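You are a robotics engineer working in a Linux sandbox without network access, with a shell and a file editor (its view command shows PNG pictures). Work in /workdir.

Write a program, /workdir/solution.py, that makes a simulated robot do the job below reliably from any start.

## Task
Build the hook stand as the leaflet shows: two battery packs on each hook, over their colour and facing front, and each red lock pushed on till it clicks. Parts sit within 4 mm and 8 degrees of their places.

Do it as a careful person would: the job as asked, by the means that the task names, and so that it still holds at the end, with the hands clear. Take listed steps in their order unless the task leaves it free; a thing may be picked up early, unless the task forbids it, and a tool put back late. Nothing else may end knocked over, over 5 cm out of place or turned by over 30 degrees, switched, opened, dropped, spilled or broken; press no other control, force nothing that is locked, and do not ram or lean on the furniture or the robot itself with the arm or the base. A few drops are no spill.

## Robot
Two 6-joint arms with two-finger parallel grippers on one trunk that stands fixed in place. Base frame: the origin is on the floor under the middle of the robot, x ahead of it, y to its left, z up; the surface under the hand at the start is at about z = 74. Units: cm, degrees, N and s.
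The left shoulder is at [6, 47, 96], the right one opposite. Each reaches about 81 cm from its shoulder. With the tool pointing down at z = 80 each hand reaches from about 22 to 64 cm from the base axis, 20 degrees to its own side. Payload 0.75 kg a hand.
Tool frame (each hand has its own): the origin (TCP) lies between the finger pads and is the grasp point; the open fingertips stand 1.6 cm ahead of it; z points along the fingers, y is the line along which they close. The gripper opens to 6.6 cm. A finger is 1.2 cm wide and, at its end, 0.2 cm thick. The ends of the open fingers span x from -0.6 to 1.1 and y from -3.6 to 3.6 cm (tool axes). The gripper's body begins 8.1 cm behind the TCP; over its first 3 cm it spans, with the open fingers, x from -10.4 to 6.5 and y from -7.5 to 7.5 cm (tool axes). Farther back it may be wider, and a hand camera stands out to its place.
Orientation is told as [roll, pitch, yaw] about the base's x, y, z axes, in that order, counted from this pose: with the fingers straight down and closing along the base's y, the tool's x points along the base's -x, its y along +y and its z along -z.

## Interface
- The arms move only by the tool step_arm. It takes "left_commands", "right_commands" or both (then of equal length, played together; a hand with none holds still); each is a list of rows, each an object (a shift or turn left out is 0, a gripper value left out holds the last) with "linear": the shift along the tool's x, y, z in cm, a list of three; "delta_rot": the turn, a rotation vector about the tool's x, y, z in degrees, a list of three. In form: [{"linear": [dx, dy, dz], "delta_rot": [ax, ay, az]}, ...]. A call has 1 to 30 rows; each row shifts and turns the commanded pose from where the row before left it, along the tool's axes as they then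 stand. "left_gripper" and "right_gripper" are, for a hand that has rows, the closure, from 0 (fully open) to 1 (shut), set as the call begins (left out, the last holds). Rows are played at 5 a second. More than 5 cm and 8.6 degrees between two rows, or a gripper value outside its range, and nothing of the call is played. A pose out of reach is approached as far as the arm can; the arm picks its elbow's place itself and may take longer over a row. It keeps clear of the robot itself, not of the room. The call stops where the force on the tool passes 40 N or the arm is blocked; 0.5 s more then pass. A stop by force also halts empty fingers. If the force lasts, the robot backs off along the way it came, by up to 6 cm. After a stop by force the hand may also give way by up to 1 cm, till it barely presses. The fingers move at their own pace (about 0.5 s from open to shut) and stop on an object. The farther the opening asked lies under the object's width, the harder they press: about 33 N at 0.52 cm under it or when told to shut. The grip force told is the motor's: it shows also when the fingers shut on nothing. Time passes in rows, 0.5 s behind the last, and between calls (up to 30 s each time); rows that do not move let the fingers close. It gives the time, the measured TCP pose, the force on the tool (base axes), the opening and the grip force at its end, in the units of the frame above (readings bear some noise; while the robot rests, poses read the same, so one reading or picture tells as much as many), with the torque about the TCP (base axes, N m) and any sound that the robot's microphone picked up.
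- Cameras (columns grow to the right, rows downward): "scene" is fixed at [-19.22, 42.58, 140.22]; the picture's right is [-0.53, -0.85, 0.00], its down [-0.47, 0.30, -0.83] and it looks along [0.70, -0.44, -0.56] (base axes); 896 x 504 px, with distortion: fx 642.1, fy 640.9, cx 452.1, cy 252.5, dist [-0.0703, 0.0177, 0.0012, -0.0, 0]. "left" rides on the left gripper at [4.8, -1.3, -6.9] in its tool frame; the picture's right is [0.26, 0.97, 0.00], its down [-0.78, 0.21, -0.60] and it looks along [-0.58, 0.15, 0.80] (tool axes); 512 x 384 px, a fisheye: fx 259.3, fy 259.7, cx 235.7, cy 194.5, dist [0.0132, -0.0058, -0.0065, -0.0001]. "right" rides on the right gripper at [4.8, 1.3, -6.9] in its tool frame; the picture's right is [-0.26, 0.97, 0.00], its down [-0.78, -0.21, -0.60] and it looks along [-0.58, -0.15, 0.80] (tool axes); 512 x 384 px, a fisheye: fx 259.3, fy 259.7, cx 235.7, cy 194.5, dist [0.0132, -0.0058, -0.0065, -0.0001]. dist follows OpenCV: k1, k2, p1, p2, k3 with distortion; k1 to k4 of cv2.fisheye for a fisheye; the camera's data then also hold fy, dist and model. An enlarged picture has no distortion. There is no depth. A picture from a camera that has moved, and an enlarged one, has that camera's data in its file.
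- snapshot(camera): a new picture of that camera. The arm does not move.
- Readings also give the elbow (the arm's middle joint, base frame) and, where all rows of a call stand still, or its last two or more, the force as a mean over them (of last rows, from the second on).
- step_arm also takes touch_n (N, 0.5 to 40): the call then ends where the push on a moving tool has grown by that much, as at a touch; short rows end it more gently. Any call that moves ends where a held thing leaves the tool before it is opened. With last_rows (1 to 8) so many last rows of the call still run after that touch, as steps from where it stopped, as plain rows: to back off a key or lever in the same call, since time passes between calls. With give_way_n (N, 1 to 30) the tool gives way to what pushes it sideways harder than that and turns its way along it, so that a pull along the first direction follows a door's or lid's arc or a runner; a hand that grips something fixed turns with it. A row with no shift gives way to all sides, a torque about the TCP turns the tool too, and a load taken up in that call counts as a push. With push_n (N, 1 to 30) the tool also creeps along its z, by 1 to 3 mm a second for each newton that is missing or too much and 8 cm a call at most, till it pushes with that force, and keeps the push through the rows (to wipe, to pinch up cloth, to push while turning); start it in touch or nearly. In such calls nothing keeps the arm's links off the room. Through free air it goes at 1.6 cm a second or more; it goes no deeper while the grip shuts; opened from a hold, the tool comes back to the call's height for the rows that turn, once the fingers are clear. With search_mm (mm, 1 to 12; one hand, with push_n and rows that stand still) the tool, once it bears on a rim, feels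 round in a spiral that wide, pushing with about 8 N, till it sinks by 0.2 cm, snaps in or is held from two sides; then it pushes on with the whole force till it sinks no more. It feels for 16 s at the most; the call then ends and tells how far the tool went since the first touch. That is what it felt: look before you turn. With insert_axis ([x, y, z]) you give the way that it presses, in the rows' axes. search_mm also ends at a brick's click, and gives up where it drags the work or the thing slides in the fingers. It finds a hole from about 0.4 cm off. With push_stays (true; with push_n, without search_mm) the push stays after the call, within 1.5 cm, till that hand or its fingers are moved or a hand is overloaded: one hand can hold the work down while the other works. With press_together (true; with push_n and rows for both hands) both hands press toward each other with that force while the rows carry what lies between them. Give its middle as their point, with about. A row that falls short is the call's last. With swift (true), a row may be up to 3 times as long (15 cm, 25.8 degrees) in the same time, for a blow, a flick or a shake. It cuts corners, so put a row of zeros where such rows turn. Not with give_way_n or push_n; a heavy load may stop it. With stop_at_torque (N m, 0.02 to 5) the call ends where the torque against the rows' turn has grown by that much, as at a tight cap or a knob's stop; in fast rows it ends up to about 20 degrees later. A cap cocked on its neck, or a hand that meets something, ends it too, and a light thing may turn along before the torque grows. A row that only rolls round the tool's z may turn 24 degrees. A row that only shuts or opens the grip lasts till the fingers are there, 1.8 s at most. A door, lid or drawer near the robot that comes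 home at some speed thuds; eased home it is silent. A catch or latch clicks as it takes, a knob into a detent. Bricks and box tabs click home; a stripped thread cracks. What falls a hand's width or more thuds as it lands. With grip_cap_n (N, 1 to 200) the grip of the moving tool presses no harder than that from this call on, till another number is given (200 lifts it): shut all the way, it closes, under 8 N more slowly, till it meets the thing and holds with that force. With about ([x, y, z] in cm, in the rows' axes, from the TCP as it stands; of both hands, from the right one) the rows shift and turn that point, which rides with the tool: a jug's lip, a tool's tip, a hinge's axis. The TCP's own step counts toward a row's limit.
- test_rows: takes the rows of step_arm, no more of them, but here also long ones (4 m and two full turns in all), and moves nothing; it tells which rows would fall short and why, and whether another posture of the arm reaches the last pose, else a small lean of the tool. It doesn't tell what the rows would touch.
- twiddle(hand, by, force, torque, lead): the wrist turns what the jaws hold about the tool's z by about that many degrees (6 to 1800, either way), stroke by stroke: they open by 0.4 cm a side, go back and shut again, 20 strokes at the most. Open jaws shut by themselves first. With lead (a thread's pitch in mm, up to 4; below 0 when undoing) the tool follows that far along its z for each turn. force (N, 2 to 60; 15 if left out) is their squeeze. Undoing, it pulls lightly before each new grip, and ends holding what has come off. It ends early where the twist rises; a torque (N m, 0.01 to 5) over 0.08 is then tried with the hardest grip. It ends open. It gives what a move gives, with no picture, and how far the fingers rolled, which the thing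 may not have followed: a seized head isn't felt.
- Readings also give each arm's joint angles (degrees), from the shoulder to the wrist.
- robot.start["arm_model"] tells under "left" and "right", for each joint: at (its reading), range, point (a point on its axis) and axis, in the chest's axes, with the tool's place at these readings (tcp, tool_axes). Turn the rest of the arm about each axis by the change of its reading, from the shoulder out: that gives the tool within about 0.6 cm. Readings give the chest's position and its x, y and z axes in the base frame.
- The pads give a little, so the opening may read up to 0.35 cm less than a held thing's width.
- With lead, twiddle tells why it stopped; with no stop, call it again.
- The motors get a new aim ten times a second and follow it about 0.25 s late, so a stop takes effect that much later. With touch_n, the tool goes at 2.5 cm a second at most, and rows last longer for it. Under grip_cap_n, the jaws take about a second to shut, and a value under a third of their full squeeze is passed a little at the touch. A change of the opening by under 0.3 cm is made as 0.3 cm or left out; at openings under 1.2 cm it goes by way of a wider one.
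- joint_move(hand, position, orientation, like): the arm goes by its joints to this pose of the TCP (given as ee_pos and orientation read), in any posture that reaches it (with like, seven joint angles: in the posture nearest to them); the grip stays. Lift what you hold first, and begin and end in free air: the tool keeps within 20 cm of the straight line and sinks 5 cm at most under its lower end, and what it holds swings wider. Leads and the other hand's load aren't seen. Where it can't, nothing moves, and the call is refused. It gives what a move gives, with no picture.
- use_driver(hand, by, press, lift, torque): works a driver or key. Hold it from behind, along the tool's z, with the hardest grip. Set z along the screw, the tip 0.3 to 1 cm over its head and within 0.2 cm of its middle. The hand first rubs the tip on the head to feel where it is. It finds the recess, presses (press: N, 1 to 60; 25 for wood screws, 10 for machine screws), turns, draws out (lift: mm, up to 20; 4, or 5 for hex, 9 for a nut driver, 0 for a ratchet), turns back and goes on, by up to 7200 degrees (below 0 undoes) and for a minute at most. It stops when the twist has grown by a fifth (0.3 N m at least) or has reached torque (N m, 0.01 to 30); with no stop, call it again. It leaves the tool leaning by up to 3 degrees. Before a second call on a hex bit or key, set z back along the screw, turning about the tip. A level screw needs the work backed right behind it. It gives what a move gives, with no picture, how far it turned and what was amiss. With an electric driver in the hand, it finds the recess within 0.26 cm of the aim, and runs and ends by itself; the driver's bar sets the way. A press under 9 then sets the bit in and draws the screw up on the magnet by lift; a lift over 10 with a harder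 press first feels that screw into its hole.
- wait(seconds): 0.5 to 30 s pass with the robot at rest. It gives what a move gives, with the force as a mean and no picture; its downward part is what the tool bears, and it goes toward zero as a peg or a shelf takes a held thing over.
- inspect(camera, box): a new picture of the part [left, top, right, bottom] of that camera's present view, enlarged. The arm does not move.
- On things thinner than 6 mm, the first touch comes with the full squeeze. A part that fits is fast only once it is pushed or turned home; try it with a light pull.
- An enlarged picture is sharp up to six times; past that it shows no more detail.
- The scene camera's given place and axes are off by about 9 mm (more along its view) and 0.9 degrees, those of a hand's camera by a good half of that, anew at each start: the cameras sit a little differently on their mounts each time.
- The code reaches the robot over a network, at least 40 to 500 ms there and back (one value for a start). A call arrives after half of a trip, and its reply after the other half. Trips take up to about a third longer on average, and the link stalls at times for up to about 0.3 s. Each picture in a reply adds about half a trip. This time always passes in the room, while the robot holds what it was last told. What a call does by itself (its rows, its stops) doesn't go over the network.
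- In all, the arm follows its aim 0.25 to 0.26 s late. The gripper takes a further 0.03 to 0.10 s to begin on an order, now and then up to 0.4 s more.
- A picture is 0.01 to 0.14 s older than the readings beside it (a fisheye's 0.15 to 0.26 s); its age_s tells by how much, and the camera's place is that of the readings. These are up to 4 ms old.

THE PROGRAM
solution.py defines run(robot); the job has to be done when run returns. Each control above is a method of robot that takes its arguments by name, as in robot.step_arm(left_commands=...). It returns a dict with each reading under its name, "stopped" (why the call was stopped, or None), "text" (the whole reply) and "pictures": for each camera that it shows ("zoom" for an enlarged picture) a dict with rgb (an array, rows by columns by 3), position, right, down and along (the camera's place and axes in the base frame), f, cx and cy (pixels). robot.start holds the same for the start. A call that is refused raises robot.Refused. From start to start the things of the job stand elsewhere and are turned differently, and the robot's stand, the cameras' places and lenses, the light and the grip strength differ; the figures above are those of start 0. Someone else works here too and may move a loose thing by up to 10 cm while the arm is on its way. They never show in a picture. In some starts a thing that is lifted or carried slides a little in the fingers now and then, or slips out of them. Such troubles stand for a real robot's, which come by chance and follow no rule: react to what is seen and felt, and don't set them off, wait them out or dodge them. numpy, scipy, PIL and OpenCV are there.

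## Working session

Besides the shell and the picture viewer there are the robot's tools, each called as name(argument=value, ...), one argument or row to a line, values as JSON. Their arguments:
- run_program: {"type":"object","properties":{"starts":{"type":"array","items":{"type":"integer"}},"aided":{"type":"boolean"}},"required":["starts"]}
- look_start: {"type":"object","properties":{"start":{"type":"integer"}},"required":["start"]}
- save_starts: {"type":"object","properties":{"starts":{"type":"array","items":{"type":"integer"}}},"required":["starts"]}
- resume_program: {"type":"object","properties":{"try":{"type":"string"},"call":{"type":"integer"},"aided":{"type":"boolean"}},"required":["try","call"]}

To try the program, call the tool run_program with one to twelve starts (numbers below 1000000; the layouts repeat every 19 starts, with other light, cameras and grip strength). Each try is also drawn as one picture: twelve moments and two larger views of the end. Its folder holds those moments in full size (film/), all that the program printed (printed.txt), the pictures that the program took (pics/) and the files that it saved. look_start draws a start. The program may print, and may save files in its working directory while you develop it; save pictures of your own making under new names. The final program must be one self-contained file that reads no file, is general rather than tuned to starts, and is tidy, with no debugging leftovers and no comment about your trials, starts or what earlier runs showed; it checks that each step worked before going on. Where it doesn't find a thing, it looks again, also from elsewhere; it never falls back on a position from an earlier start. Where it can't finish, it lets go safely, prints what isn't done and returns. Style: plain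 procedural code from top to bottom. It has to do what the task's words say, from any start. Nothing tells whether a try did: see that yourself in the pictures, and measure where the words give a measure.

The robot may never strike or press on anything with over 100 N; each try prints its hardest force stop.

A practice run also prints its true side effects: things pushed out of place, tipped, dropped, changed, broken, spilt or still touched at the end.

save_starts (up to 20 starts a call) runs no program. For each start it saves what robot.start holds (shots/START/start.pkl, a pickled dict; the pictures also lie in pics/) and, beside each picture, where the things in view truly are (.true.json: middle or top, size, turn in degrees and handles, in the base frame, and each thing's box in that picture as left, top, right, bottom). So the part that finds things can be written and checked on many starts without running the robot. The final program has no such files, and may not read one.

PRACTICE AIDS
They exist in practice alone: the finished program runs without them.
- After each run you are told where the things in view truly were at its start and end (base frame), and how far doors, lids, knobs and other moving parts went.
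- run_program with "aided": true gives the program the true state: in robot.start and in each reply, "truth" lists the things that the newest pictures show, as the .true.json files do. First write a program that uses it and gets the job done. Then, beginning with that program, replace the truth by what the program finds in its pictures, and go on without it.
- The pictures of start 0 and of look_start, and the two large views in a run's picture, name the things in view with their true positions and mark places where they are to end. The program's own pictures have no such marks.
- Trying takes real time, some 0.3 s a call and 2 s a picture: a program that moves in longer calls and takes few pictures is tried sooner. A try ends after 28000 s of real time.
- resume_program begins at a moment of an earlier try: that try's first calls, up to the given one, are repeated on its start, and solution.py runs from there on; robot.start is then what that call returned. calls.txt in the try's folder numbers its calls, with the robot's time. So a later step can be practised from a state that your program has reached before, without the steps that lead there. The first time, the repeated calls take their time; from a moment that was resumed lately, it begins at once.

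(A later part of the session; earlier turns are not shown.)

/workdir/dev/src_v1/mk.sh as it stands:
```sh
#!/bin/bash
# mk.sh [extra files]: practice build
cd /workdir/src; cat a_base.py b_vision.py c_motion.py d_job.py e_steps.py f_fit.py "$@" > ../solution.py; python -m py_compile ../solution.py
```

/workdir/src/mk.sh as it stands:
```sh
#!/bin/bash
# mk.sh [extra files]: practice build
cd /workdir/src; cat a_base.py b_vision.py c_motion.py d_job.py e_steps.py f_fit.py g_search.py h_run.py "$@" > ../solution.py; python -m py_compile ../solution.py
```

```bash
cd /workdir/src; cat f_fit.py g_search.py
```

```text
# ---------------------------------------------------------------- mounting parts

# For each kind of part: the points that must be in place, the axes across its way in, the step of that way at
# which it has entered, what to photograph (from its place), and its play there or how it settles when let go.
MOUNTING = {
    'bar': ([(0, -16, 0), (0, 16, 0)], [0, 1], 2, box(span(1), span(17), (0, 7)), (0.05, 0.7, 0.1, 0.04, 0.07, 0.03)),
    'hook': ([(0, -1.2, -2), (0, 1.2, -2)], [0, 1], 4, box((-6, 3), span(4), (-3, 5)), (0.3, 0.5, 1.2, 0.02, 0.08, 0.03)),
    'pack': ([(0, 0, HOLE_MIDDLE)], [1, 2], 2, box((-6.5, 4), span(5), (-3, 7)), (2, 3, 3, 0.15, 0.1, 0.1)),
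    'lock': ([(1, 0, 0)], [1, 2], 2, box((-3, 5), span(3.5), span(3.5)), (2, 2, 2, 0.1, 0.1, 0.1))}


def steps_of_job():
    """For each part, in the leaflet's order: what it is mounted on, and its pose there."""
    hooks = ['hook %d' % (k + 1) for k in range(4)]
    steps = {'crossbar': ('stand', pose((0, 0, BAR_SEAT)))}
    steps.update({hook: ('crossbar', pose((0, y, NOTCH_FLOOR))) for hook, y in zip(hooks, LABELS.values())})
    for turn, x in ((1, -3.05), (2, -5.45)):
        steps.update({'%s pack %d' % (colour, turn): (hook, PEG @ pose((x, 0, -HANG_POINT))) for hook, colour in zip(hooks, LABELS)})
    steps.update({hook.replace('hook', 'lock'): (hook, PEG @ pose((PEG_TIP + 0.08, 0, 0))) for hook in hooks})
    return steps


STEPS = steps_of_job()


def kind_of(w, name):
    return w['nodes'][name]['kind']['name']


def way_in(w, name):
    """A part's poses, in its base's frame, from clear of its place, by the mouth, to home."""
    goal = STEPS[name][1]
    tip, up = PEG_TIP - goal[0, 3], HANG_POINT - HOLE_MIDDLE
    return goal @ pose({
        'bar': [(0, 0, 3.6), (0, 0, 2.5), (0, 0, 1.3), (0, 0, -0.1)],
        'hook': [(-0.3, 0, 3.6), (-0.3, 0, 2.7), (-0.3, 0, 2.05), (0.1, 0, 2.05), (0, 0, 1), (0, 0, -0.1)],
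        'pack': [(tip - 1.5, 0, up), (tip - 0.45, 0, up), (tip + 1, 0, up), (0, 0, up), (0, 0, 0.08)],
        'lock': [(-2.6, 0, 0), (-1.5, 0, 0), (-0.4, 0, 0), (0, 0, 0)]}[kind_of(w, name)])


def distance_from_home(w, name):
    """How far the part's key points and middle are from their places; 20 degrees count as 1 cm."""
    (base, goal), node = STEPS[name], w['nodes'][name]
    points = MOUNTING[kind_of(w, name)][0] + [node['shape']['points'].mean(0)]
    goals = goal @ node['kind']['symmetries']
    turns = norm(twist(inv(goals) @ where(w, name, base))[:, :3] * [len(goals) < 3, 1, 1], axis=1)
    return min(max(norm(misses(w, name, base, G, points), axis=1).max(), turn / 20) for G, turn in zip(goals, turns))


def is_placed(w, name):
    node = w['nodes'][name]
    return node['parent'] == STEPS[name][0] and not node.get('lost') and distance_from_home(w, name) < 0.33


def is_done(w, name):
    return is_placed(w, name) and (kind_of(w, name) != 'lock' or w['nodes'][name].get('clicked', False))


def seat(w, name):
    """A bar or hook that is about in its place is taken to sit there, within its play."""
    if name in STEPS and kind_of(w, name) in ('bar', 'hook') and distance_from_home(w, name) < 0.5:
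        put(w, name, *STEPS[name], MOUNTING[kind_of(w, name)][4])


def watch(w, name):
    """Posts the free hand where it sees the held part meet its base; returns the cameras to use."""
    hand, base = w['nodes'][name]['parent'], STEPS[name][0]
    keys, way = np.array(MOUNTING[kind_of(w, name)][0], float), way_in(w, name)
    points = np.vstack([points_of(w, name, base), carry(where(w, base) @ way[1], keys)])
    near = [norm(points[:, None] - carry(T, keys), axis=2).min(1) < 2 for T in (where(w, name), where(w, base) @ way[2])]
    points = points[near[0] | near[1]]
    unlike = [view_of(w, hand, points), 0.8 * view_of(w, 'scene', points)]
    unlike += [np.array([0, 1, 0]), np.array([0, 0, 1])] if kind_of(w, name) == 'bar' else []
    last = tool_for(w, name, base, way[-1])
    busy = [body for T in (last, backed_off(last)) for body in gripper_bodies(hand, T, opening_for(w['nodes'][hand]['grasp']))]
    return (hand, OTHER[hand], 'scene') if aim_camera(w, OTHER[hand], points, unlike, busy) else (hand, 'scene')


def check(w, name, eyes, slid=0.0):
    """Looks at a held part together with its base."""
    base, goal = STEPS[name]
    may_have_slid(w, name, slid)
    confirm(w, eyes, name, base, points=carry(where(w, base) @ goal, MOUNTING[kind_of(w, name)][3]))


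def enter(w, name, eyes):
    """Lines the held part up with the mouth of its place and moves it in a little way."""
    hand, base, way = w['nodes'][name]['parent'], STEPS[name][0], way_in(w, name)
    keys, across, inside = MOUNTING[kind_of(w, name)][:3]
    either_way = w['nodes'][name].get('either way round')
    for _ in range(2 if either_way else 4):
        settle(w, hand, tool_for(w, name, base, way[0]), within=0.3)
        for _ in range(2):
            check(w, name, eyes)
            for _ in range(4):
                off = np.abs(misses(w, name, base, way[1], keys)).max(0)
                if off[across].max() < 0.1 and off.max() < 0.25:
                    break
                go_straight(w, hand, tool_for(w, name, base, way[1]), step=0.7, pace=1.0)
        for stop in way[2:inside + 1]:
            ease(w, hand, tool_for(w, name, base, stop))
        check(w, name, eyes, 1.0)
        print('entered', misses(w, name, base, way[inside], keys).ravel())
        if np.abs(misses(w, name, base, way[inside], keys)).max() < 0.4:
            return
    if either_way:
        rename_frame(w, name, spin('z', 180))
    raise Setback('the %s does not go onto the %s' % (name, base))


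def mount(w, name):
    """Takes a part to its place on its base, by sight and by touch, and checks that it stays there."""
    base, kind, way = STEPS[name][0], kind_of(w, name), way_in(w, name)
    keys, _, inside, _, settling = MOUNTING[kind]
    on_base = w['nodes'][name]['parent'] == base
    if on_base:
        _, hand, grasp = grasps_in_place(w, name, where(w, base) @ way[-2:])[0]
        rest(w, OTHER[hand])
        grip(w, hand, name, grasp)
    else:
        hand = fetch(w, name, where(w, base) @ way)
        rest(w, OTHER[hand])
        travel(w, hand, tool_for(w, name, base, way[0] @ inv(way[1]) @ way[0]))
    seat(w, base)
    eyes = watch(w, name)
    try:
        check(w, name, eyes, 1.0)
        if not on_base:
            enter(w, name, eyes)
        for stop in way[-2:] if on_base else way[inside + 1:]:
            ease(w, hand, tool_for(w, name, base, stop))
            check(w, name, eyes, 0.5)
        print('placed', twist(inv(STEPS[name][1]) @ where(w, name, base)))
    except Setback:
        if still_holds(w, hand) and on_base:
            let_go(w, hand, name, base)
        elif still_holds(w, hand):
            outside, mouth = (where(w, base) @ way[:2])[:, :3, 3]
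            out = unit(outside - mouth)
            ease(w, hand, pose(out * max((outside - where(w, name)[:3, 3]) @ out, 0)) @ where(w, hand))
        raise
    let_go(w, hand, name, base)
    loosen(w, name, settling, keys[0] if kind == 'pack' else (0, 0, 0))
    seat(w, name)
    support = look(w, eyes, name, base) or 0
    print('final', twist(inv(STEPS[name][1]) @ where(w, name, base)), '%.2f' % support)
    if support < 0.6 or not is_placed(w, name):
        raise Setback('the %s does not sit right' % name)


# ---------------------------------------------------------------- clicking the locks

def posture_bodies(hand, q, width):
    _, elbow, tool = arm_frames(hand, q)
    return gripper_bodies(hand, tool, width) + [(hand, LINK, elbow)]


def stand_holds(w, hand, y):
    """Costs and postures (touching, above) for pressing the stand's foot down with shut fingers, near this y of it."""
    choices = box(np.arange(-15, 16, 3), np.arange(-90, 91, 22.5), (15, 30, 45), np.arange(0, 360, 45))
    tools = (where(w, 'stand') @ pose(np.outer(choices[:, 0], (0, 1, 0)) + [-10.8, 0, 0.6]) @ spin('z', choices[:, 1])
             @ spin('y', -choices[:, 2]) @ DOWN @ spin('z', choices[:, 3]) @ pose((-0.35, 0, -1.6)))
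    q = inverse(hand, pose(np.outer((0, 3.0), (0, 0, 1))) @ tools[:, None])
    costs = strain(q).max(1) + (np.abs(choices[:, 0] - y) / 6) ** 1.5 + choices[:, 2] / 90
    q, costs = q[np.isfinite(costs)], costs[np.isfinite(costs)]
    points, margin = hand_points(hand, 0)
    behind = points[:, 2] < -1
    room = arm_room(hand, q.reshape(-1, 6), points[behind][::3], margin[behind][::3], fixtures(w)).reshape(-1, 2).min(1)
    costs = costs + 3 * (1 - room).clip(0)
    best = [k for k in np.argsort(costs) if room[k] > 0.4][:150]
    return costs[best], q[best]


def plan_click(w, name):
    """The pushing hand, its grasp, and the postures of the other hand, which holds the stand."""
    lock, best = where(w, name), (np.inf, None)
    holds = {hand: stand_holds(w, OTHER[hand], where(w, name, 'stand')[1, 3]) for hand in SIDE}
    for cost, hand, grasp in grasps_in_place(w, name, lock @ pose([(0.4, 0, 0)])):
        cost += (max(abs(lock[1, 3] - SIDE[hand] * SHOULDER[1]) - 42, 0) / 5) ** 2
        costs, q = holds[hand]
        if len(costs) and cost + costs[0] < best[0]:
            pusher = postures(hand, grasp['tool'], lock[None])
            scene = scenery([body for p in pusher for body in posture_bodies(hand, p, opening_for(grasp))])
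            points, margin = hand_points(OTHER[hand], 0)
            room = arm_room(OTHER[hand], q[:, 0], points[::3], margin[::3], scene)
            total = np.where(room > 0.7, cost + costs + 2 * (2 - room), np.inf)
            if total.min() < best[0]:
                best = total.min(), (hand, grasp, q[total.argmin()])
    if best[1] is None:
        raise Setback('the hands have no room to push the %s' % name)
    print('click plan %.1f' % best[0], name, desc([(*best[1][:2], None)]), 'dy %.0f' % abs(lock[1, 3] - SIDE[best[1][0]] * 47), 'hold', carry(inv(where(w, 'stand')) @ forward(OTHER[best[1][0]], best[1][2][0]), np.array([(0.35, 0, 1.6)]))[0].round(0), forward(OTHER[best[1][0]], best[1][2][0])[:3, 2].round(1))
    return best[1]


def click_home(w, name):
    """Pushes a lock that is on its peg, harder and harder till it snaps, while the other hand holds the stand."""
    hand, grasp, (touching, above) = plan_click(w, name)
    helper, base = OTHER[hand], STEPS[name][0]
    rest(w, hand)
    set_grip(w, helper, 0)
    travel(w, helper, above)
    go_straight(w, helper, forward(helper, touching), step=0.7, pace=0.8, free=False)
    grip(w, hand, name, grasp)
    spot, start, along = where(w, helper), where(w, hand), where(w, base)[:3, 0]
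    press(w, helper, spot, (0, 0, -12))
    press(w, helper, where(w, helper), (0, 0, -28) - 4 * along)
    w['heard'], gone = '', 0
    try:
        for force in np.arange(8, 31, 2.5):
            press(w, hand, pose(gone * along) @ start, force * along)
            gone = (where(w, hand) - start)[:3, 3] @ along
            print('   push', force, np.array(DBG['last'][hand + '_mean force']), (where(w, hand) - start)[:3, 3], np.array(DBG['last'][helper + '_mean force']), (where(w, helper) - spot)[:3, 3])
            if 'snap' in w['heard'] or gone > 1.2:
                break
    finally:
        w['nodes'][name]['clicked'] = 'snap' in w['heard']
        for arm in (hand, helper):
            press(w, arm, where(w, arm), (0, 0, 0))
        let_go(w, hand, name, base)
        go_straight(w, helper, pose((0, 0, 3)) @ where(w, helper), step=1.0)
        loosen(w, 'stand', (0, 0, 0.7, 0.2, 0.2, 0))
        loosen(w, name, MOUNTING['lock'][4])
    confirm(w, (hand, 'scene'), name, base)
    print('clicked', twist(inv(STEPS[name][1]) @ where(w, name, base)), twist(where(w, 'stand', 'kit')))
    rest(w, hand)
    rest(w, helper)
    if not is_done(w, name):
        raise Setback('the %s has not clicked' % name)


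# ---------------------------------------------------------------- searching for a thing

PATCHES = box((-20, 1), np.arange(-44, 45, 22), 0)
UNKNOWN = 0.2


def strangeness(picture, camera, scene, material):
    """For each pixel, from 0 to 1: how much it shows this material where the bare table, board or stand should be."""
    height, width = picture['image'].shape[:2]
    grid = box(np.linspace(3, height - 4, height // 7), np.linspace(3, width - 4, width // 7))[:, ::-1]
    hit = cast(scene, camera[:3, 3], np.c_[(grid - picture['centre']) / picture['f'], np.ones(len(grid))] @ camera[:3, :3].T)[1]
    expected = np.where(hit < 0, VAGUE, scene['material'][hit]).reshape(height // 7, -1)
    colour = tint(cv2.GaussianBlur(picture['image'], (0, 0), 1.0))
    strange = np.full((height, width), UNKNOWN, np.float32)
    for ground in map(MATERIALS.index, ('table', 'board', 'dark')):
        bare = cv2.erode((expected == ground).astype(np.uint8), np.ones((2, 2)))
        bare = cv2.resize(bare.astype(np.float32), (width, height)) > 0.9
        if bare.sum() > 1500:
            change = colour[bare] - np.median(colour[bare], axis=0)
            change[:, 2] *= np.where(change[:, 2] < 0, 0.3, 1)
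            scatter = 0.02 + np.median(np.abs(change), axis=0)
            agreement = unit(change) @ unit((TINTS[material] - TINTS[ground]) * [1, 1, 0.5])
            strange[bare] = ((norm(change / scatter, axis=1) - 2) / 2.5).clip(0, 1) * (0.7 + agreement).clip(0, 1)
    return strange


def search_views(w, name, points, unlike=()):
    """Views of these points from the scene camera and from a hand: (picture, camera's pose, known bodies) each."""
    eyes = ['scene']
    for hand in sorted(SIDE, key=lambda hand: -SIDE[hand] * points[:, 1].mean()):
        if not held_by(w, hand) and len(eyes) == 1:
            if not held_by(w, OTHER[hand]):
                rest(w, OTHER[hand])
            overview = w['nodes'][name]['parent'] not in SIDE
            eyes += [hand] * aim_camera(w, hand, points, unlike, overview=overview)
    eyes += [hand for hand in SIDE if held_by(w, hand) == name]
    pictures = [take_picture(w, eye, points) for eye in eyes]
    observe(w, pictures)
    bodies, material = all_bodies(w), w['nodes'][name]['shape']['material'][0]
    cameras = [where(w, picture['camera']) for picture in pictures]
    return [(dict(picture, strange=strangeness(picture, camera, scenery(bodies), material)), camera, bodies)
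            for picture, camera in zip(pictures, cameras)]


def shaken(poses, middle, angle, shift, random):
    """The poses, each turned and shifted at random about a point of the thing."""
    size = random.uniform(0.2, 1.5, (len(poses), 1)) * random.normal(size=(len(poses), 6))
    return poses @ pose(middle) @ untwist(size * np.repeat([angle, shift], 3)) @ pose(-middle)


def lying_poses(shape, last, view, random, count=6000):
    """Poses in which a shape lies on the board, about as it last was or on any side, and covers a strange pixel."""
    picture, camera, _ = view
    rests, areas = resting_turns(shape)
    tumbled = spin('z', random.uniform(0, 360, count)) @ rests[random.choice(len(rests), count, p=areas ** 0.5 / (areas ** 0.5).sum())]
    upright = pose((0, 0, -carry(last, shape['points'])[:, 2].min())) @ last
    turns = np.concatenate([tumbled, spin('z', random.normal(0, 15, count // 3)) @ upright])
    anchors = carry(turns, random.choice(shape['points'], len(turns))[:, None])[:, 0]
    weight = (picture['strange'].ravel().astype(float) - UNKNOWN).clip(1e-6) ** 2
    at = np.unravel_index(random.choice(len(weight), len(turns), p=weight / weight.sum()), picture['strange'].shape)
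    rays = np.c_[(np.c_[at[1], at[0]] - picture['centre']) / picture['f'], np.ones(len(turns))] @ camera[:3, :3].T
    spots = camera[:3, 3] + rays * ((BOARD_TOP + anchors[:, 2] - camera[2, 3]) / np.minimum(rays[:, 2], -0.05))[:, None]
    return pose(spots - anchors) @ turns


def guess_poses(w, name, views, last):
    """Scores and poses, best first, in which the thing would explain the strange pixels of the views."""
    shape, random = w['nodes'][name]['shape'], np.random.default_rng(0)
    points, middle = random.choice(shape['points'], 70), shape['points'].mean(0)
    radius, area_form = norm(points - middle, axis=1).max(), inv(np.cov(shape['points'].T))
    area_form /= np.linalg.eigvalsh(area_form).max()      # gives the square of the share of its area that is seen
    maps = []
    for picture, camera, _ in views:
        small = cv2.resize(picture['strange'], None, fx=0.125, fy=0.125, interpolation=cv2.INTER_AREA)
        around = cv2.GaussianBlur(small, (0, 0), 0.125 * min(radius, 5) * picture['f'] / norm((last - camera)[:3, 3]))
        maps.append(cv2.GaussianBlur(picture['strange'], (0, 0), 1.5) - 0.7 * cv2.resize(around, picture['strange'].shape[::-1]))
    poses = [last[None], shaken(np.tile(last, (1500, 1, 1)), middle, 25, 1.5, random)]
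    if w['nodes'][name]['parent'] not in SIDE:
        poses += [lying_poses(shape, last, view, random) for view in views]
    poses = np.concatenate(poses)
    for step in (1.0, 0.8, 0.6, 0.4, 0.3, 0.2, 0.1):
        score = np.zeros(len(poses))
        for (picture, camera, _), image in zip(views, maps):
            at = project(picture, carry(inv(camera) @ poses, points))
            inside = ((at > 0) & (at < image.shape[::-1])).all(2)
            covered = (np.concatenate([pixels(image, some) for some in np.array_split(at, 4)]) * inside).mean(1)
            sight = unit((inv(poses) @ camera)[:, :3, 3])
            score += (covered - 0.05) * (((sight @ area_form) * sight).sum(1) + 0.05) ** 0.25
        centres = carry(poses, middle[None])[:, 0]
        score -= 0.5 * (BOARD_TOP - 0.9 - carry(poses, points)[..., 2].min(1)).clip(0)
        order = np.argsort(-score)
        niche = np.round(np.c_[centres / 3, poses[:, :3, :2].reshape(-1, 6) / 0.7])[order]
        best = order[np.sort(np.unique(niche, axis=0, return_index=True)[1])][:150]
        score, kept = score[best], poses[best]
        poses = np.concatenate([kept, shaken(np.repeat(kept, 20, 0), middle, step * min(np.degrees(1 / radius), 20), step * 0.6, random)])
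    return score, kept


def evidence(views, points):
    """How strange the pixels at these points are, of those that tell anything; a half if none does."""
    values = [np.full(8, 0.5)]
    for picture, camera, bodies in views:
        at = project(picture, carry(inv(camera), points))
        value = pixels(picture['strange'], at[None])[0]
        values.append(value[((at > 0) & (at < picture['strange'].shape[::-1])).all(1) & (np.abs(value - UNKNOWN) > 0.01)])
    return np.concatenate(values).mean()


def fit_anew(w, name, views, starts):
    """Fits the thing to the views from each starting pose; returns the best merit, support and pose."""
    shape, best = w['nodes'][name]['shape'], (0, 0, None)
    turn = min(np.degrees(0.4 / norm(shape['points'].std(0))), 10)
    slack = covariance({'T': np.eye(4)}, np.repeat([turn, 0.4], 3), shape['points'].mean(0))
    prior = np.kron(np.ones((len(views), len(views))) + 0.02 * np.eye(len(views)), slack)
    for T in starts:
        result = fit([(picture, camera, [(name, shape, T)], bodies) for picture, camera, bodies in views], prior, search=2.0)
        if result:
            T = T @ untwist(result['twist'].mean(0))
            strange = evidence(views, carry(T, shape['points']))
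            merit = (result['support'] - 0.5) * result['points'] ** 0.5 * (strange + 0.5)
            if merit > best[0] and strange > 0.4:
                best = merit, result['support'], T, strange
    return best


def shows_barcode(name, T, views):
    """Whether the pack at this pose has the white band of its back on the side that is taken for its front."""
    votes = 0
    for picture, camera, bodies in views:
        facing = unit((T - camera)[:3, 3]) @ T[:3, 0]
        band, card = (carry(T, box(-0.125 * np.sign(facing), y, z)) for y, z in
                      ((np.linspace(-2, 2, 25), np.linspace(1.9, 2.5, 5)), ((-2.4, -2, -1.6, 1.6, 2, 2.4), (3.7, 4, 4.3))))
        at = [project(picture, carry(inv(camera), points))[None] for points in (band, card)]
        colours = [tint(pixels(picture['image'], some))[0, :, :2] @ TINTS[MATERIALS.index(name.split()[0]), :2] for some in at]
        in_view = ((at[0] > 0) & (at[0] < picture['image'].shape[1::-1])).all() and share_seen(scenery(bodies), camera[:3, 3], band) > 0.8
        votes += in_view * facing * abs(facing) * np.clip(0.35 - colours[0].mean() / max(np.median(colours[1]), 0.05), -0.3, 0.3)
    return votes > 0


def identify(w, name, views, last):
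    """The thing's pose in the views, or None if nothing there has its outline."""
    shape = w['nodes'][name]['shape']
    middle = (shape['points'].min(0) + shape['points'].max(0)) / 2
    flips = pose(middle) @ np.concatenate([spin('x', (0, 90, 180, 270)), spin('y', (180,)), spin('z', (90, 180))]) @ pose(-middle)
    found = fit_anew(w, name, views, [last, *guess_poses(w, name, views, last)[1][:10]])
    if found[1] < 0.5:
        return None
    merit, support, T, strange = max(found, fit_anew(w, name, views, found[2] @ flips), key=lambda entry: entry[0])
    print('   identify', name, '%.1f %.2f' % found[:2], '%.1f %.2f ev %.2f' % (merit, support, strange), twist(inv(where(w, 'kit')) @ T))
    if support < 0.72:
        return None
    if 'pack' in name and shows_barcode(name, T, views):
        return T @ spin('z', 180)
    if 'lock' in name and T[:3, 0] @ last[:3, 0] < 0:
        return T @ spin('z', 180)
    return T


def holder_of(w, name):
    """What a thing that has been found rests on: its base if it is on the peg or in the seat there, else the kit."""
    if name not in STEPS or is_lost(w, STEPS[name][0]):
        return 'kit'
    base, kind = STEPS[name][0], kind_of(w, name)
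    x, y, z = carry(inv(PEG) @ where(w, name, base), np.array(MOUNTING[kind][0], float))[0]
    on_base = PEG_TIP - 0.1 < x < 0 and np.hypot(y, z) < 0.9 if kind in ('pack', 'lock') else distance_from_home(w, name) < 0.5
    return base if on_base else 'kit'


def search(w, name):
    """Finds a thing anew, patch by patch outward from where it last was, and on a second round from other sides."""
    node = w['nodes'][name]
    node['lost'], last, held = True, where(w, name), node['parent'] in SIDE
    corners = box(span(13), span(13), (0, 4))
    places = carry(where(w, 'kit'), PATCHES)
    places = [last[:3, 3] * [1, 1, 0] + [0, 0, BOARD_TOP], *places[np.argsort(norm(places - last[:3, 3], axis=1))]]
    patches = [points_of(w, name)] if held else [np.vstack([corners + places[0], points_of(w, name)])] + [corners + p for p in places[1:]]
    seen_from = [[] for _ in patches]
    for k in list(range(len(patches))) * 2:
        views = search_views(w, name, patches[k], seen_from[k])
        seen_from[k].append(unit(patches[k].mean(0) - views[-1][1][:3, 3]))
        score, poses = guess_poses(w, name, views, last)
        candidates = [last] if k == 0 and fit_anew(w, name, views, [last])[1] > 0.65 else []
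        for T in poses[score > 0.22]:
            if len(candidates) < 2 and all(norm((T - other)[:3, 3]) > 10 for other in candidates):
                candidates.append(T)
        print('   patch', k, len(views), '%.2f' % score[0], twist(inv(where(w, 'kit')) @ poses[0]), len(candidates), stamp())
        for T in candidates:
            around = carry(T, node['shape']['points'])
            closer = search_views(w, name, np.vstack([around + 2, around - 2]), seen_from[k][-1:])
            T = identify(w, name, closer + views[1:], T if norm((T - last)[:3, 3]) > 3 else last)
            if T is not None:
                parent = node['parent'] if held else 'kit'
                put(w, name, parent, inv(where(w, parent)) @ T, (2, 2, 2, 0.15, 0.15, 0.15))
                node['lost'] = False
                measure(w, [view[0] for view in closer], [name])
                attach(w, name, parent if held else holder_of(w, name))
                return
    raise Setback('the %s is nowhere to be seen' % name)
```

```bash
cd /workdir/src; cat h_run.py dbg.py mock.py x_f.py
```

```text
# ---------------------------------------------------------------- the job

TRIES = 7


def withdraw(w, hand):
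    """Draws a hand out of a tight place the way that gives it most room, and puts it to rest."""
    arm, load = w['nodes'][hand], held_by(w, hand)
    if arm.get('shut') and not load:
        set_grip(w, hand, min(arm['width'] + 1.7, FULL_OPENING))
    T, scene, body = where(w, hand), obstacles(w, hand, [load]), hand_points(hand, arm['width'])
    if not load and arm_room(hand, joints(w, hand)[None], *body, scene)[0] < 1:
        goals = [backed_off(T), pose((0, 0, 4)) @ T, pose((-4, 0, 0)) @ T, pose((-3, 0, 3)) @ T]
        paths = [inverse(hand, blend(T, goal, 1.0)) for goal in goals]
        rooms = [arm_room(hand, q, *body, scene).mean() if reachable(q, -2).all() else -np.inf for q in paths]
        go_straight(w, hand, goals[np.argmax(rooms)], step=1.0)
    rest(w, hand)


def free_hands(w):
    """Notes what has slipped out of the fingers and takes both hands out of the way."""
    for hand in SIDE:
        load = held_by(w, hand)
        if load and not still_holds(w, hand):
            attach(w, load, 'kit')
            w['nodes'][load].update({'lost': True, 'either way round': kind_of(w, load) == 'lock'})
    for hand in sorted(SIDE, key=lambda hand: bool(held_by(w, hand))):
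        withdraw(w, hand)


def take_stock(w, name):
    """After a setback: makes sure of what the part is to be mounted on, and finds the part itself anew."""
    free_hands(w)
    bases = [STEPS[name][0]]
    while bases[0] in STEPS:
        bases.insert(0, STEPS[bases[0]][0])
    for base in bases:
        if is_lost(w, base) or (look(w, ['scene'], base) or 1) < 0.6:
            search(w, base)
    search(w, name)


def next_step(w):
    return next((name for name in STEPS if not is_done(w, name)), None)


def do_step(w, name):
    for hand in SIDE:
        if held_by(w, hand) not in (None, name):
            put_down(w, hand)
    for other in STEPS:
        if is_lost(w, other):
            search(w, other)
    if not is_placed(w, name):
        mount(w, name)
    if not is_done(w, name):
        click_home(w, name)


def review(w):
    """Looks over the finished stand; what is not seen in its place counts as lost."""
    for names in (list(STEPS)[k::4] for k in range(1, 5)):
        points = points_of(w, *names)
        hand = 'left' if points[:, 1].mean() > 0 else 'right'
        rest(w, OTHER[hand])
        eyes = ['scene'] + [hand] * aim_camera(w, hand, points, [np.array([1, 0, 0]), np.array([0, 0, 1])])
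        support = observe(w, [take_picture(w, eye, points) for eye in eyes])
        print('review', [(name, round(support.get(name, -1), 2), round(distance_from_home(w, name), 2)) for name in names])
        for name in names:
            w['nodes'][name]['lost'] = support.get(name, 1) < 0.5


def build(w):
    """Works through the steps, going back to any that has come undone; returns why it had to stop, if it had to."""
    setbacks, doubtful, reviews = dict.fromkeys(STEPS, 0), None, 0
    while True:
        name = doubtful or next_step(w)
        try:
            if doubtful:
                take_stock(w, doubtful)
                doubtful = None
            elif name:
                do_step(w, name)
                checkpoint(w, name)
                reviews = -abs(reviews)
            elif -3 < reviews <= 0:
                reviews = 1 - reviews
                review(w)
            else:
                return None
        except Setback as setback:
            print('SETBACK', setback, stamp(), [w['nodes'][h]['width'] for h in SIDE]); checkpoint(w, 'setback %s' % name)
            if name:
                doubtful, setbacks[name] = name, setbacks[name] + 1 + 2 * ('nowhere' in str(setback))
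                if setbacks[name] >= TRIES:
                    return setback


def clear_hands(w):
    for _ in range(3):
        try:
            free_hands(w)
            for hand in SIDE:
                if held_by(w, hand):
                    put_down(w, hand)
                    rest(w, hand)
            return
        except Setback as setback:
            print(setback)


def run(robot):
    w = start_world(Spy(robot))
    try:
        survey(w)
        checkpoint(w, 'survey')
        trouble = build(w)
    except Setback as setback:
        trouble = setback
    clear_hands(w)
    left = [name for name in STEPS if not is_done(w, name)]
    say('Not done: %s (%s).' % (', '.join(left), trouble) if left else 'The hook stand is built.', stamp())


# ================================================================ practice harness
import pickle, time, os, sys
np.set_printoptions(precision=2, suppress=True, linewidth=200)
DBG = {'calls': 0, 'pic': 0, 'log': [], 't0': time.time(), 'wait': 0.0, 'truth': None, 'clock': 0}


say = print


def print(*a):
    if os.path.basename(sys.argv[0]) in ('view.py', 'refine.py') or sys.argv[0].startswith('/tmp/t'): say(*a)
    else:
        with open('log.txt', 'a') as f: say(*a, file=f)


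class Spy:
    def __init__(s, robot):
        s.robot = robot; s.start = robot.start; s.Refused = robot.Refused

    def __getattr__(s, name):
        def call(**kw):
            t = time.time()
            try:
                r = getattr(s.robot, name)(**kw)
            finally:
                DBG['calls'] += 1; DBG['wait'] += time.time() - t
            if r.get('truth'): DBG['truth'] = r['truth']
            DBG['clock'] = r.get('clock', DBG['clock']); DBG['last'] = r
            odd = [l for l in r.get('text', '').split('\n') if l.strip() and not l.startswith(('clock', 'left_', 'right_', 'chest', 'right joints', 'left joints'))]
            if odd and name != 'inspect' or r.get('stopped'): print('   [call %d %s]' % (DBG['calls'], name), r.get('stopped'), odd, [k for k in r if not k.startswith(('clock', 'left', 'right', 'chest', 'text', 'stopped', 'pictures'))])
            return r
        return call


def stamp(): return '[c%d p%d %.0fs cpu%.0f]' % (DBG['calls'], DBG['pic'], time.time() - DBG['t0'], time.time() - DBG['t0'] - DBG['wait'])


def bare(w):
    nodes = {n: {k: (v['name'] if k == 'kind' else v) for k, v in node.items() if k not in ('shape', 'lens')} for n, node in w['nodes'].items()}
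    return pickle.loads(pickle.dumps(dict({k: v for k, v in w.items() if k != 'robot'}, nodes=nodes)))


def restore(w, saved):
    for k, v in saved.items():
        if k != 'nodes': w[k] = v
    for n, node in saved['nodes'].items():
        if 'grasp' in node: node['grasp'].setdefault('risk', 0)
        w['nodes'][n].pop('lost', None); w['nodes'][n].update({k: v for k, v in node.items() if k != 'kind'})


def checkpoint(w, tag):
    pickle.dump((DBG['calls'], DBG['pic'], bare(w), {n: v['lens'] for n, v in w['nodes'].items() if 'lens' in v}, tag), open('ck_%04d.pkl' % DBG['calls'], 'wb')); print('==', tag, stamp())
    pickle.dump(DBG['events'], open('events.pkl', 'wb'))
    if not os.path.exists('start.pkl'): pickle.dump({k: v for k, v in w['robot'].start.items()}, open('start.pkl', 'wb'))


_take_picture, _measure = take_picture, measure


def take_picture(w, eye, points=None):
    picture = _take_picture(w, eye, points); DBG['pic'] += 1; picture['n'] = DBG['pic']
    zoom = DBG['last']['pictures']['zoom']
    small = {k: v for k, v in picture.items() if k != 'image'}; small['jpg'] = cv2.imencode('.jpg', zoom['rgb'], [1, 95, cv2.IMWRITE_JPEG_SAMPLING_FACTOR, cv2.IMWRITE_JPEG_SAMPLING_FACTOR_444])[1]
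    state = bare(w); state['P'] = state['P'].astype(np.float64)
    os.makedirs('st', exist_ok=True); pickle.dump((small, state, DBG['calls'], DBG['truth']), open('st/%03d.pkl' % DBG['pic'], 'wb'))
    return picture


def measure(w, pictures, names, *a, **k):
    r = _measure(w, pictures, names, *a, **k)
    if r and 'jumped' in r: print('   jump', names[0], 'p%s' % pictures[0].get('n'), r['twist'][0], '%.2f' % r['support'])
    if r: DBG['log'].append('%s%s %d %.2f (%.1f,%.2f,s%.0f)' % (names[0].replace(' pack ', '').replace(' ', ''), '+' * (len(names) > 1) + '!JUMP' * ('jumped' in r), r['points'], r['support'], norm(r['twist'][0, :3]), norm(r['twist'][0, 3:]), r['surprise']))
    return r


_observe = observe


def observe(w, pictures, *a, **k):
    s = _observe(w, pictures, *a, **k)
    if 'robot' in w and isinstance(w['robot'], Spy):
        open('fits.txt', 'a').write('p%s %s: %s\n' % (pictures[0].get('n'), ''.join(p['camera'][0] for p in pictures), '; '.join(DBG['log']))); DBG['log'].clear()
    return s


DBG['events'], DBG['depth'] = [], 0


def recorded(name):
    inner = globals()[name]

    def slim(v):
        if isinstance(v, list) and v and isinstance(v[0], dict) and 'image' in v[0]: return ('pictures', [p['n'] for p in v])
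        if isinstance(v, dict) and 'left_ee_pos' in v: return {k: x for k, x in v.items() if k not in ('pictures', 'truth', 'text')}
        return v

    def outer(w, *a, **k):
        if not DBG['depth'] and isinstance(w.get('robot'), Spy): DBG['events'].append((name, pickle.loads(pickle.dumps([slim(v) for v in a])), k))
        DBG['depth'] += 1
        try:
            return inner(w, *a, **k)
        finally:
            DBG['depth'] -= 1
    globals()[name] = outer


for _name in ('take_readings', 'loosen', 'put', 'attach', 'rename_frame', 'observe', 'measure', 'clamp', 'seat', 'may_have_slid'): recorded(_name)


_play = play
DBG['plays'] = []


def play(w, hand, path, *a, **k):
    arm = w['nodes'][hand]; before = arm['q'].copy(); aim0 = inverse(hand, arm['aim']); zero = arm['zero'].copy()
    r = _play(w, hand, path, *a, **k)
    DBG['plays'].append(dict(hand=hand, call=DBG['calls'], before=before, aim0=aim0, aim=inverse(hand, arm['aim']), path=np.array(path) - zero, after=arm['q'].copy(), free=k.get('free', True), load=held_by(w, hand), force=r[hand + '_contact_force']))
    if len(DBG['plays']) % 5 == 0: pickle.dump(DBG['plays'], open('plays.pkl', 'wb'))
    return r


def resumed(robot, path):
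    class Fake: start = pickle.load(open('/workdir/shots/0/start.pkl', 'rb'))
    w = start_world(Fake); DBG['calls'], DBG['pic'], state, lenses, tag = pickle.load(open(path, 'rb')); restore(w, state)
    for n, lens in lenses.items(): w['nodes'][n]['lens'] = lens
    w['robot'] = Spy(robot); take_readings(w, robot.start)
    return w, tag


_plan = plan


def desc(chain):
    if chain is None: return 'NONE'
    o = []
    for h, g, m in chain:
        o.append('%s pt%s z%s y%s' % (h[0], g['point'].round(1).tolist(), g['tool'][:3, 2].round(1).tolist(), np.abs(g['tool'][:3, 1]).round(1).tolist()) + ('' if m is None else ' @%s' % m[:3, 3].round().tolist()))
    return ' > '.join(o).replace('.0', '').replace(', ', ',').replace('-0,', '0,').replace('-0]', '0]')


def plan(w, name, *a, **k):
    r = _plan(w, name, *a, **k); print('plan', name, '%.1f' % r[0], desc(r[1]), 'width %.2f' % w['nodes'][r[1][0][0]]['width'] if r[1] else '', stamp()); return r


KN = {'bar': 'notched crossbar', 'hook': 'display hook', 'pack': 'battery pack', 'lock': 'stop lock'}
_search = search


def search(w, name):
    print('search', name, stamp()); _search(w, name)
    node = w['nodes'][name]; P = node['shape']['points']; T = where(w, name); est = carry(T, ((P.min(0) + P.max(0)) / 2)[None])[0]
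    c = [t for t in DBG['truth'] or [] if 'kind' in node and t['name'] == KN[node['kind']['name']]]
    t = min(c, key=lambda t: norm(est - t['centre'])) if c else None
    print('found', name, 'on', node['parent'], 'at', est, 'x', T[:3, 0].round(1), 'z', T[:3, 2].round(1), t and ('err', est - t['centre'], t.get('yaw'), t.get('tilt')), stamp())
"""mock.py LAYOUT [events]: smoke test of solution.py on a kinematic mock (run in a scratch dir). events: drop:NAME nudge:NAME slide:NAME gone:NAME"""
import sys, os, pickle, shutil, numpy as np, cv2
L=int(sys.argv[1]); EV=[e.replace('_',' ').split(':') for e in sys.argv[2:]]
d='/workdir/runs/mock_start%d'%L; shutil.rmtree(d,ignore_errors=True); os.makedirs(d); os.chdir(d)
G={'__name__':'sol'}; exec(compile(open('/workdir/solution.py').read(),'/workdir/solution.py','exec'),G); globals().update({k:v for k,v in G.items() if k not in('__name__','print','sys')})
XY={0:(35.8,-5),1:(35.8,10),2:(40.8,0),3:(40.8,-5),4:(35.8,0),5:(40.8,5),6:(35.8,0),7:(35.8,5),8:(40.8,-10),9:(30.8,0),10:(40.8,10),11:(30.8,-5),12:(30.8,-5),13:(40.8,-5),14:(30.8,-10),15:(30.8,5),16:(40.8,0),17:(30.8,0),18:(45.8,5)}
BAR={1:(35.8,4.4,0),3:(38.7,-15.8,3),4:(31.7,-14.9,7),6:(31.7,-12.1,-9),7:(33.3,-.2,-4),10:(37.6,2.3,5),18:(41.6,-3.5,-7),9:(61.3,-9.4,1),8:(33.5,-18.5,-11),13:(33.4,3.1,-10)}
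rng=np.random.default_rng(L); COL=np.array(list(COLOURS.values()),np.float32)
class Mock:
    class Refused(Exception): pass
    def __init__(s):
        s.start=pickle.load(open('/workdir/shots/%d/start.pkl'%L,'rb')); s.w=w=start_world(s); N=w['nodes']; x,y=XY[L]; N['kit']['T']=pose((x+20,y,74.8)); s.heard=''
        if L in BAR:
            bx,by,a=BAR[L]; T=pose((bx,by,74.0 if L==9 else 74.8),(0,0,a))
            if L in(8,13): T=pose((bx,by,74.8),(0,0,a))@pose(turn=(0,90,0))@pose((0,0,-1.55))
            N['crossbar']['T']=inv(N['kit']['T'])@T
        s.aim={h:N[h]['tool'] for h in SIDE}
    def reply(s,stopped=None):
        r={'stopped':stopped,'text':'','heard':s.heard}; s.heard=''
        for h in SIDE:
            a=s.w['nodes'][h]; T=a['tool']; r.update({h+'_ee_pos':T[:3,3].tolist(),h+'_orientation':Rotation.from_matrix(T[:3,:3]@TOOL_DOWN).as_euler('xyz',degrees=True).tolist(),h+'_gripper_width':a['width'],h+'_joint angles':np.insert(a['q'],2,0),h+'_mean force':[0,0,0],h+'_contact_force':[0,0,0]})
        return r
    def move(s,h,T):
        s.aim[h]=T; q=inverse(h,T); a=s.w['nodes'][h]; q=q+SAG*gravity_torque(h,q); e=q-a['q']; band=DEAD_BAND+.07*np.abs(gravity_torque(h,q)); a['q']=a['q']+np.sign(e)*np.maximum(np.abs(e)-band,0); a['tool']=forward(h,a['q'])
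    def joint_move(s,hand,position,orientation,like):
        s.move(hand,tool_reading({hand+'_ee_pos':position,hand+'_orientation':orientation},hand)); return s.reply()
    def set(s,n,parent,T): s.w['nodes'][n].update(T=inv(where(s.w,parent))@T,parent=parent)
    def fall(s,n,keep=False):
        w=s.w; T=where(w,n); sh=w['nodes'][n]['shape']; R,A=resting_turns(sh); sc=scenery(thing_bodies(w,[n]))
        for k in range(500):
            p=where(w,n,'kit')[:3,3]*[1,1,0]+np.r_[rng.normal(size=2)*(2+k/20),0]; p[0]=max(p[0],-21)
            O=pose((0,0,-carry(T,sh['points'])[:,2].min()))@pose(-T[:3,3]*[1,1,0])@T if keep else spin('z',rng.uniform(0,360))@R[rng.choice(len(A),p=A/A.sum())]
            for z in (0,.6):
                C=where(w,'kit')@pose(p+[0,0,z])@O; c=clearance(sc,carry(pose((0,0,.1))@C,sh['points'])[None])[0]
                if 0.05<c<.15: s.set(n,'kit',C); return
    def event(s,kind,n):
        if [kind,n] in EV: EV.remove([kind,n]); print('EVENT',kind,n); return True
    def step_arm(s,**k):
        h='left' if 'left_commands' in k else 'right'; w=s.w; a=w['nodes'][h]; rows=k[h+'_commands']; assert 0<len(rows)<=30; load=held_by(w,h)
        if h+'_gripper' in k:
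            op=6.6*(1-k[h+'_gripper']); a['width']=op
            if load and op>0.1:
                base,goal=STEPS[load]; s.set(load,base,where(w,load))
                if distance_from_home(w,load)<.5: w['nodes'][load]['T']=goal
                else: s.fall(load,True)
            elif op<.1:
                T=where(w,h)
                for n in list(STEPS)[::-1]:
                    sc=scenery([b for b in thing_bodies(w) if b[0]==n]); P=box((0,.35,.7),0,np.linspace(.4,1.55,12)); t=[]
                    for sg in(1,-1):
                        eye=carry(T,np.array([(.35,sg*300,1.)]))[0]; t.append(np.min(cast(sc,eye,(carry(T,P)-eye)/300)[0]))
                    if np.isfinite(t[0]) and max(abs(300-t[0]),abs(300-t[1]))<3.4:
                        a['width']=600-t[0]-t[1]-.05; s.set(n,h,T@pose((0,-(t[1]-t[0])/2,0))@inv(T)@where(w,n)); break
        for i,r in enumerate(rows):
            lin,rot=r.get('linear',(0,0,0)),r.get('delta_rot',(0,0,0)); assert norm(lin)<=5 and norm(rot)<=8.6
            s.move(h,s.aim[h]@pose(lin,rot)); load=held_by(w,h)
            if load and i==5 and norm(lin)>1.5:
                if s.event('slide',load): w['nodes'][load]['T']=pose((.35,0,1),(0,35,0))@pose((-.35,0,-1))@w['nodes'][load]['T']
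                if s.event('drop',load): s.fall(load); a['width']=0; return s.reply('the held thing left the tool')
                if s.event('gone',load): s.set(load,'kit',pose((0,0,0))); a['width']=0; return s.reply('the held thing left the tool')
            if i==3 and not load:
                for kind,n in list(EV):
                    if kind=='nudge' and norm((where(w,n)-where(w,h))[:3,3])<(22 if n=='stand' else 12) and (n!='stand' or w['nodes']['hook 1']['parent']=='crossbar') and s.event(kind,n):
                        if n=='stand': w['nodes'][n]['T']=pose((-5,2,0),(0,0,8))@w['nodes'][n]['T']
                        else: s.fall(n,True)
        if any(r for r in rows):
            pts=carry(where(w,h),hand_points(h,a['width'])[0]); c=clearance(scenery(thing_bodies(w,[load])),pts[None])[0]
            if c<-.3: print('TOUCH',h,round(c,2),G.get('DBG',{}).get('calls'))
        return s.reply()
    def inspect(s,camera,box):
        lens=s.start['pictures'][camera]; assert box[2]>box[0] and box[3]>box[1],box
        B=np.array([(box[0],(box[1]+box[3])/2),(box[2],(box[1]+box[3])/2),((box[0]+box[2])/2,box[1]),((box[0]+box[2])/2,box[3])]); n=(B-[lens['cx'],lens['cy']])/lens['f']
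        if camera!='scene': r=norm(n,axis=1,keepdims=True)+1e-9; n=n/r*np.tan(r.clip(0,1.13))
        W,H=(896,506) if camera=='scene' else (512,512); f=min(W/np.ptp(n[:,0]),H/np.ptp(n[:,1])); c=np.array([W,H])/2-f*(n.min(0)+n.max(0))/2
        cam=where(s.w,camera+' camera'); Z=np.full((H,W),np.inf,np.float32); im=np.full((H,W,3),.35,np.float32); u=((np.arange(W)-c[0])/f).astype(np.float32); v=((np.arange(H)-c[1])/f).astype(np.float32)
        for name,sh,T in all_bodies(s.w):
            M=inv(cam)@T; PL=(sh['planes']@inv(M)).astype(np.float32)
            for k,C in enumerate(carry(M,sh['corners'])):
                if C[:,2].max()<.5: continue
                lo,hi=np.zeros(2,int),np.array([W,H])
                if C[:,2].min()>.3: p=C[:,:2]/C[:,2:]*f+c; lo,hi=np.clip(p.min(0),0,hi).astype(int),np.clip(p.max(0)+2,0,hi).astype(int)
                if (hi<=lo).any(): continue
                sl=np.s_[lo[1]:hi[1],lo[0]:hi[0]]; en=np.zeros(Z[sl].shape,np.float32); lv=en+1e9; shade=en.copy()
                for p in np.unique(PL[k],axis=0):
                    sp=p[0]*u[None,lo[0]:hi[0]]+p[1]*v[lo[1]:hi[1],None]+p[2]+1e-9; t=-p[3]/sp; m=(sp<0)&(t>en); en[m]=t[m]; shade[m]=.8+.2*(cam[:3,:3]@p[:3])@(-.4,.3,.85); lv=np.where(sp>0,np.minimum(lv,t),lv)
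                m=(en>0)&(en<lv)&(en<Z[sl]); Z[sl][m]=en[m]; col=COL[sh['material'][k]]
                if name in SIDE: col=COL[MATERIALS.index('black')]
                if 'pack' in name: col=COL[sh['material'][0]]
                im[sl][m]=shade[m][:,None]*col
                if 'pack' in name and k==0:
                    X=carry(inv(M),np.stack(np.broadcast_arrays(u[None,lo[0]:hi[0]]*en,v[lo[1]:hi[1],None]*en,en),-1)); im[sl][m&(X[...,0]>.12)&(abs(X[...,1])<2.3)&(abs(X[...,2]-2.2)<.6)]=.7
        im=cv2.GaussianBlur(im,(0,0),.7)+rng.normal(0,.005,im.shape)
        r=s.reply(); r['pictures']={'zoom':{'rgb':(im.clip(0,1)*255).astype(np.uint8),'f':f,'cx':c[0]+.25,'cy':c[1]+.25}}; return r
m=Mock()
def press(w,hand,T,force):
    if force[0]>15: w['heard']+='snap'
    return G['play'](w,hand,[inverse(hand,T)],free=False)
G['press']=press
G['run'](m)
print('truly off:',[n for n in STEPS if m.w['nodes'][n]['parent']!=STEPS[n][0]][:3],'unused',EV)


_send_rows = send_rows
DROP = set()


def send_rows(w, hand, rows, **options):
    load = held_by(w, hand)
    if load in DROP and sum(norm(r.get('linear', 0)) for r in rows) > 18:
        DROP.remove(load); k = max(int(len(rows) * DBG['rng'].uniform(0.15, 0.7)), 1)
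        _send_rows(w, hand, rows[:k], **options)
        print('DROP', load, where(w, load, 'kit')[:3, 3], stamp())
        w['robot'].step_arm(**{hand + '_commands': [{}] * 3, hand + '_gripper': 0.0})
        set_grip(w, hand, 0); reset_aim(w, hand)
        raise Setback('dropped')
    return _send_rows(w, hand, rows, **options)


def run(robot):
    w = start_world(Spy(robot)); survey(w); checkpoint(w, 'survey')
    DBG['rng'] = np.random.default_rng(int(abs(robot.start['left_ee_pos'][0]) * 100))
    names = ['crossbar', 'hook 1', 'hook 2', 'hook 3', 'teal pack 1', 'orange pack 1', 'purple pack 1', 'lock 1', 'lock 2', 'lock 3']
    DROP.update(['hook 2', 'hook 3', 'teal pack 1', 'purple pack 1', 'lock 2', 'lock 3'])
    failed = []
    for name in names:
        if STEPS[name][0] in failed: failed.append(name); continue
        doubt = False
        for attempt in range(5):
            try:
                if doubt: take_stock(w, name)
                doubt = False
                if is_lost(w, name): search(w, name)
                if not is_placed(w, name): mount(w, name)
                if not is_done(w, name): click_home(w, name)
                checkpoint(w, name); break
            except Setback as e:
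                print('SETBACK', e, stamp(), [w['nodes'][h]['width'] for h in SIDE]); checkpoint(w, 'setback ' + name); doubt = True
                if 'nowhere' in str(e): break
        if not is_done(w, name): failed.append(name); clear_hands(w)
    clear_hands(w); say('failed', failed, stamp())
```

```bash
cd /workdir/src; ./mk.sh dbg.py; cd /workdir; export OMP_NUM_THREADS=1; (time python src/mock.py 0 > /tmp/m0.txt 2>&1) 2>/tmp/m0.time & (time python src/mock.py 18 nudge:stand gone:lock_4 > /tmp/m18.txt 2>&1) 2>/tmp/m18.time; wait; cat /tmp/m0.txt /tmp/m0.time /tmp/m18.txt /tmp/m18.time; tail -30 runs/mock_start0/log.txt | cut -c1-220
```

```text
The hook stand is built. [c1016 p535 265s cpu197]
truly off: [] unused []

real	4m25.364s
user	4m20.906s
sys	0m0.541s
EVENT nudge stand
EVENT gone lock 4
Not done: lock 4 (the lock 4 is nowhere to be seen). [c1213 p645 319s cpu244]
truly off: ['lock 4'] unused []

real	5m19.412s
user	5m13.728s
sys	0m3.449s
clicked [-0.97  0.12  0.61  0.05 -0.01  0.06] [ 0.   -0.01 -0.06 -0.53 -0.   -0.  ]
== lock 2 [c856 p463 217s cpu158]
plan lock 3 1.8 r pt[-0.1,0,0] z[0,0,-1] y[0,1,0] width 3.50 [c856 p463 217s cpu158]
plan lock 3 0.4 r pt[-0.1,0,0] z[0,0,-1] y[0,1,0] width 1.77 [c871 p470 221s cpu161]
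entered [-0.01  0.01  0.  ]
placed [ 0.13 -0.09  0.23  0.    0.    0.  ]
final [-0.43  1.6   0.33  0.07  0.01  0.02] 0.64
click plan 0.6 lock 3 r pt[-0.1,0,0] z[0.4,0,-0.9] y[0,1,0] dy 38 hold [-11.  -3.   1.] [ 0.7 -0.3 -0.7]
   push 8.0 [0 0 0] [0. 0. 0.] [0 0 0] [0. 0. 0.]
   push 10.5 [0 0 0] [0. 0. 0.] [0 0 0] [0. 0. 0.]
   push 13.0 [0 0 0] [0. 0. 0.] [0 0 0] [0. 0. 0.]
   push 15.5 [0 0 0] [0. 0. 0.] [0 0 0] [0. 0. 0.]
clicked [ 0.76 -0.67  0.48  0.07  0.02  0.04] [ 0.   -0.01 -0.09 -0.53 -0.   -0.  ]
== lock 3 [c927 p495 242s cpu178]
plan lock 4 1.4 r pt[-0.1,0,0] z[-0.2,0,-1] y[0,1,0] width 3.50 [c927 p495 242s cpu179]
plan lock 4 0.3 r pt[-0.1,0,0] z[-0.2,0,-1] y[0,1,0] width 1.76 [c942 p502 245s cpu181]
entered [-0.    0.03 -0.01]
placed [ 0.18 -0.2   0.38  0.    0.01  0.  ]
final [0.21 1.01 2.58 0.02 0.01 0.1 ] 0.75
click plan 1.2 lock 4 r pt[-0.1,0,0] z[0.6,0,-0.8] y[0,1,0] dy 31 hold [-11.  -9.   1.] [ 0.5 -0.5 -0.7]
   push 8.0 [0 0 0] [0. 0. 0.] [0 0 0] [0. 0. 0.]
   push 10.5 [0 0 0] [0. 0. 0.] [0 0 0] [0. 0. 0.]
   push 13.0 [0 0 0] [0. 0. 0.] [0 0 0] [0. 0. 0.]
   push 15.5 [0 0 0] [0. 0. 0.] [0 0 0] [0. 0. 0.]
clicked [0.1  2.08 0.62 0.02 0.06 0.13] [ 0.   -0.01  0.15 -0.56  0.02 -0.  ]
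== lock 4 [c1001 p527 262s cpu194]
review [('hook 1', np.float64(0.72), np.float64(0.01)), ('teal pack 1', np.float64(0.89), np.float64(0.01)), ('teal pack 2', np.float64(0.78), np.float64(0.01)), ('lock 1', np.float64(0.78), np.float64(0.07))]
review [('hook 2', np.float64(0.76), np.float64(0.01)), ('orange pack 1', np.float64(0.98), np.float64(0.01)), ('orange pack 2', np.float64(0.87), np.float64(0.02)), ('lock 2', np.float64(0.78), np.float64(0.07))]
review [('hook 3', np.float64(0.75), np.float64(0.01)), ('purple pack 1', np.float64(0.98), np.float64(0.01)), ('purple pack 2', np.float64(0.86), np.float64(0.01)), ('lock 3', np.float64(0.78), np.float64(0.08))]
review [('hook 4', np.float64(0.75), np.float64(0.02)), ('green pack 1', np.float64(0.88), np.float64(0.04)), ('green pack 2', np.float64(0.82), np.float64(0.05)), ('lock 4', np.float64(0.74), np.float64(0.1))]
```

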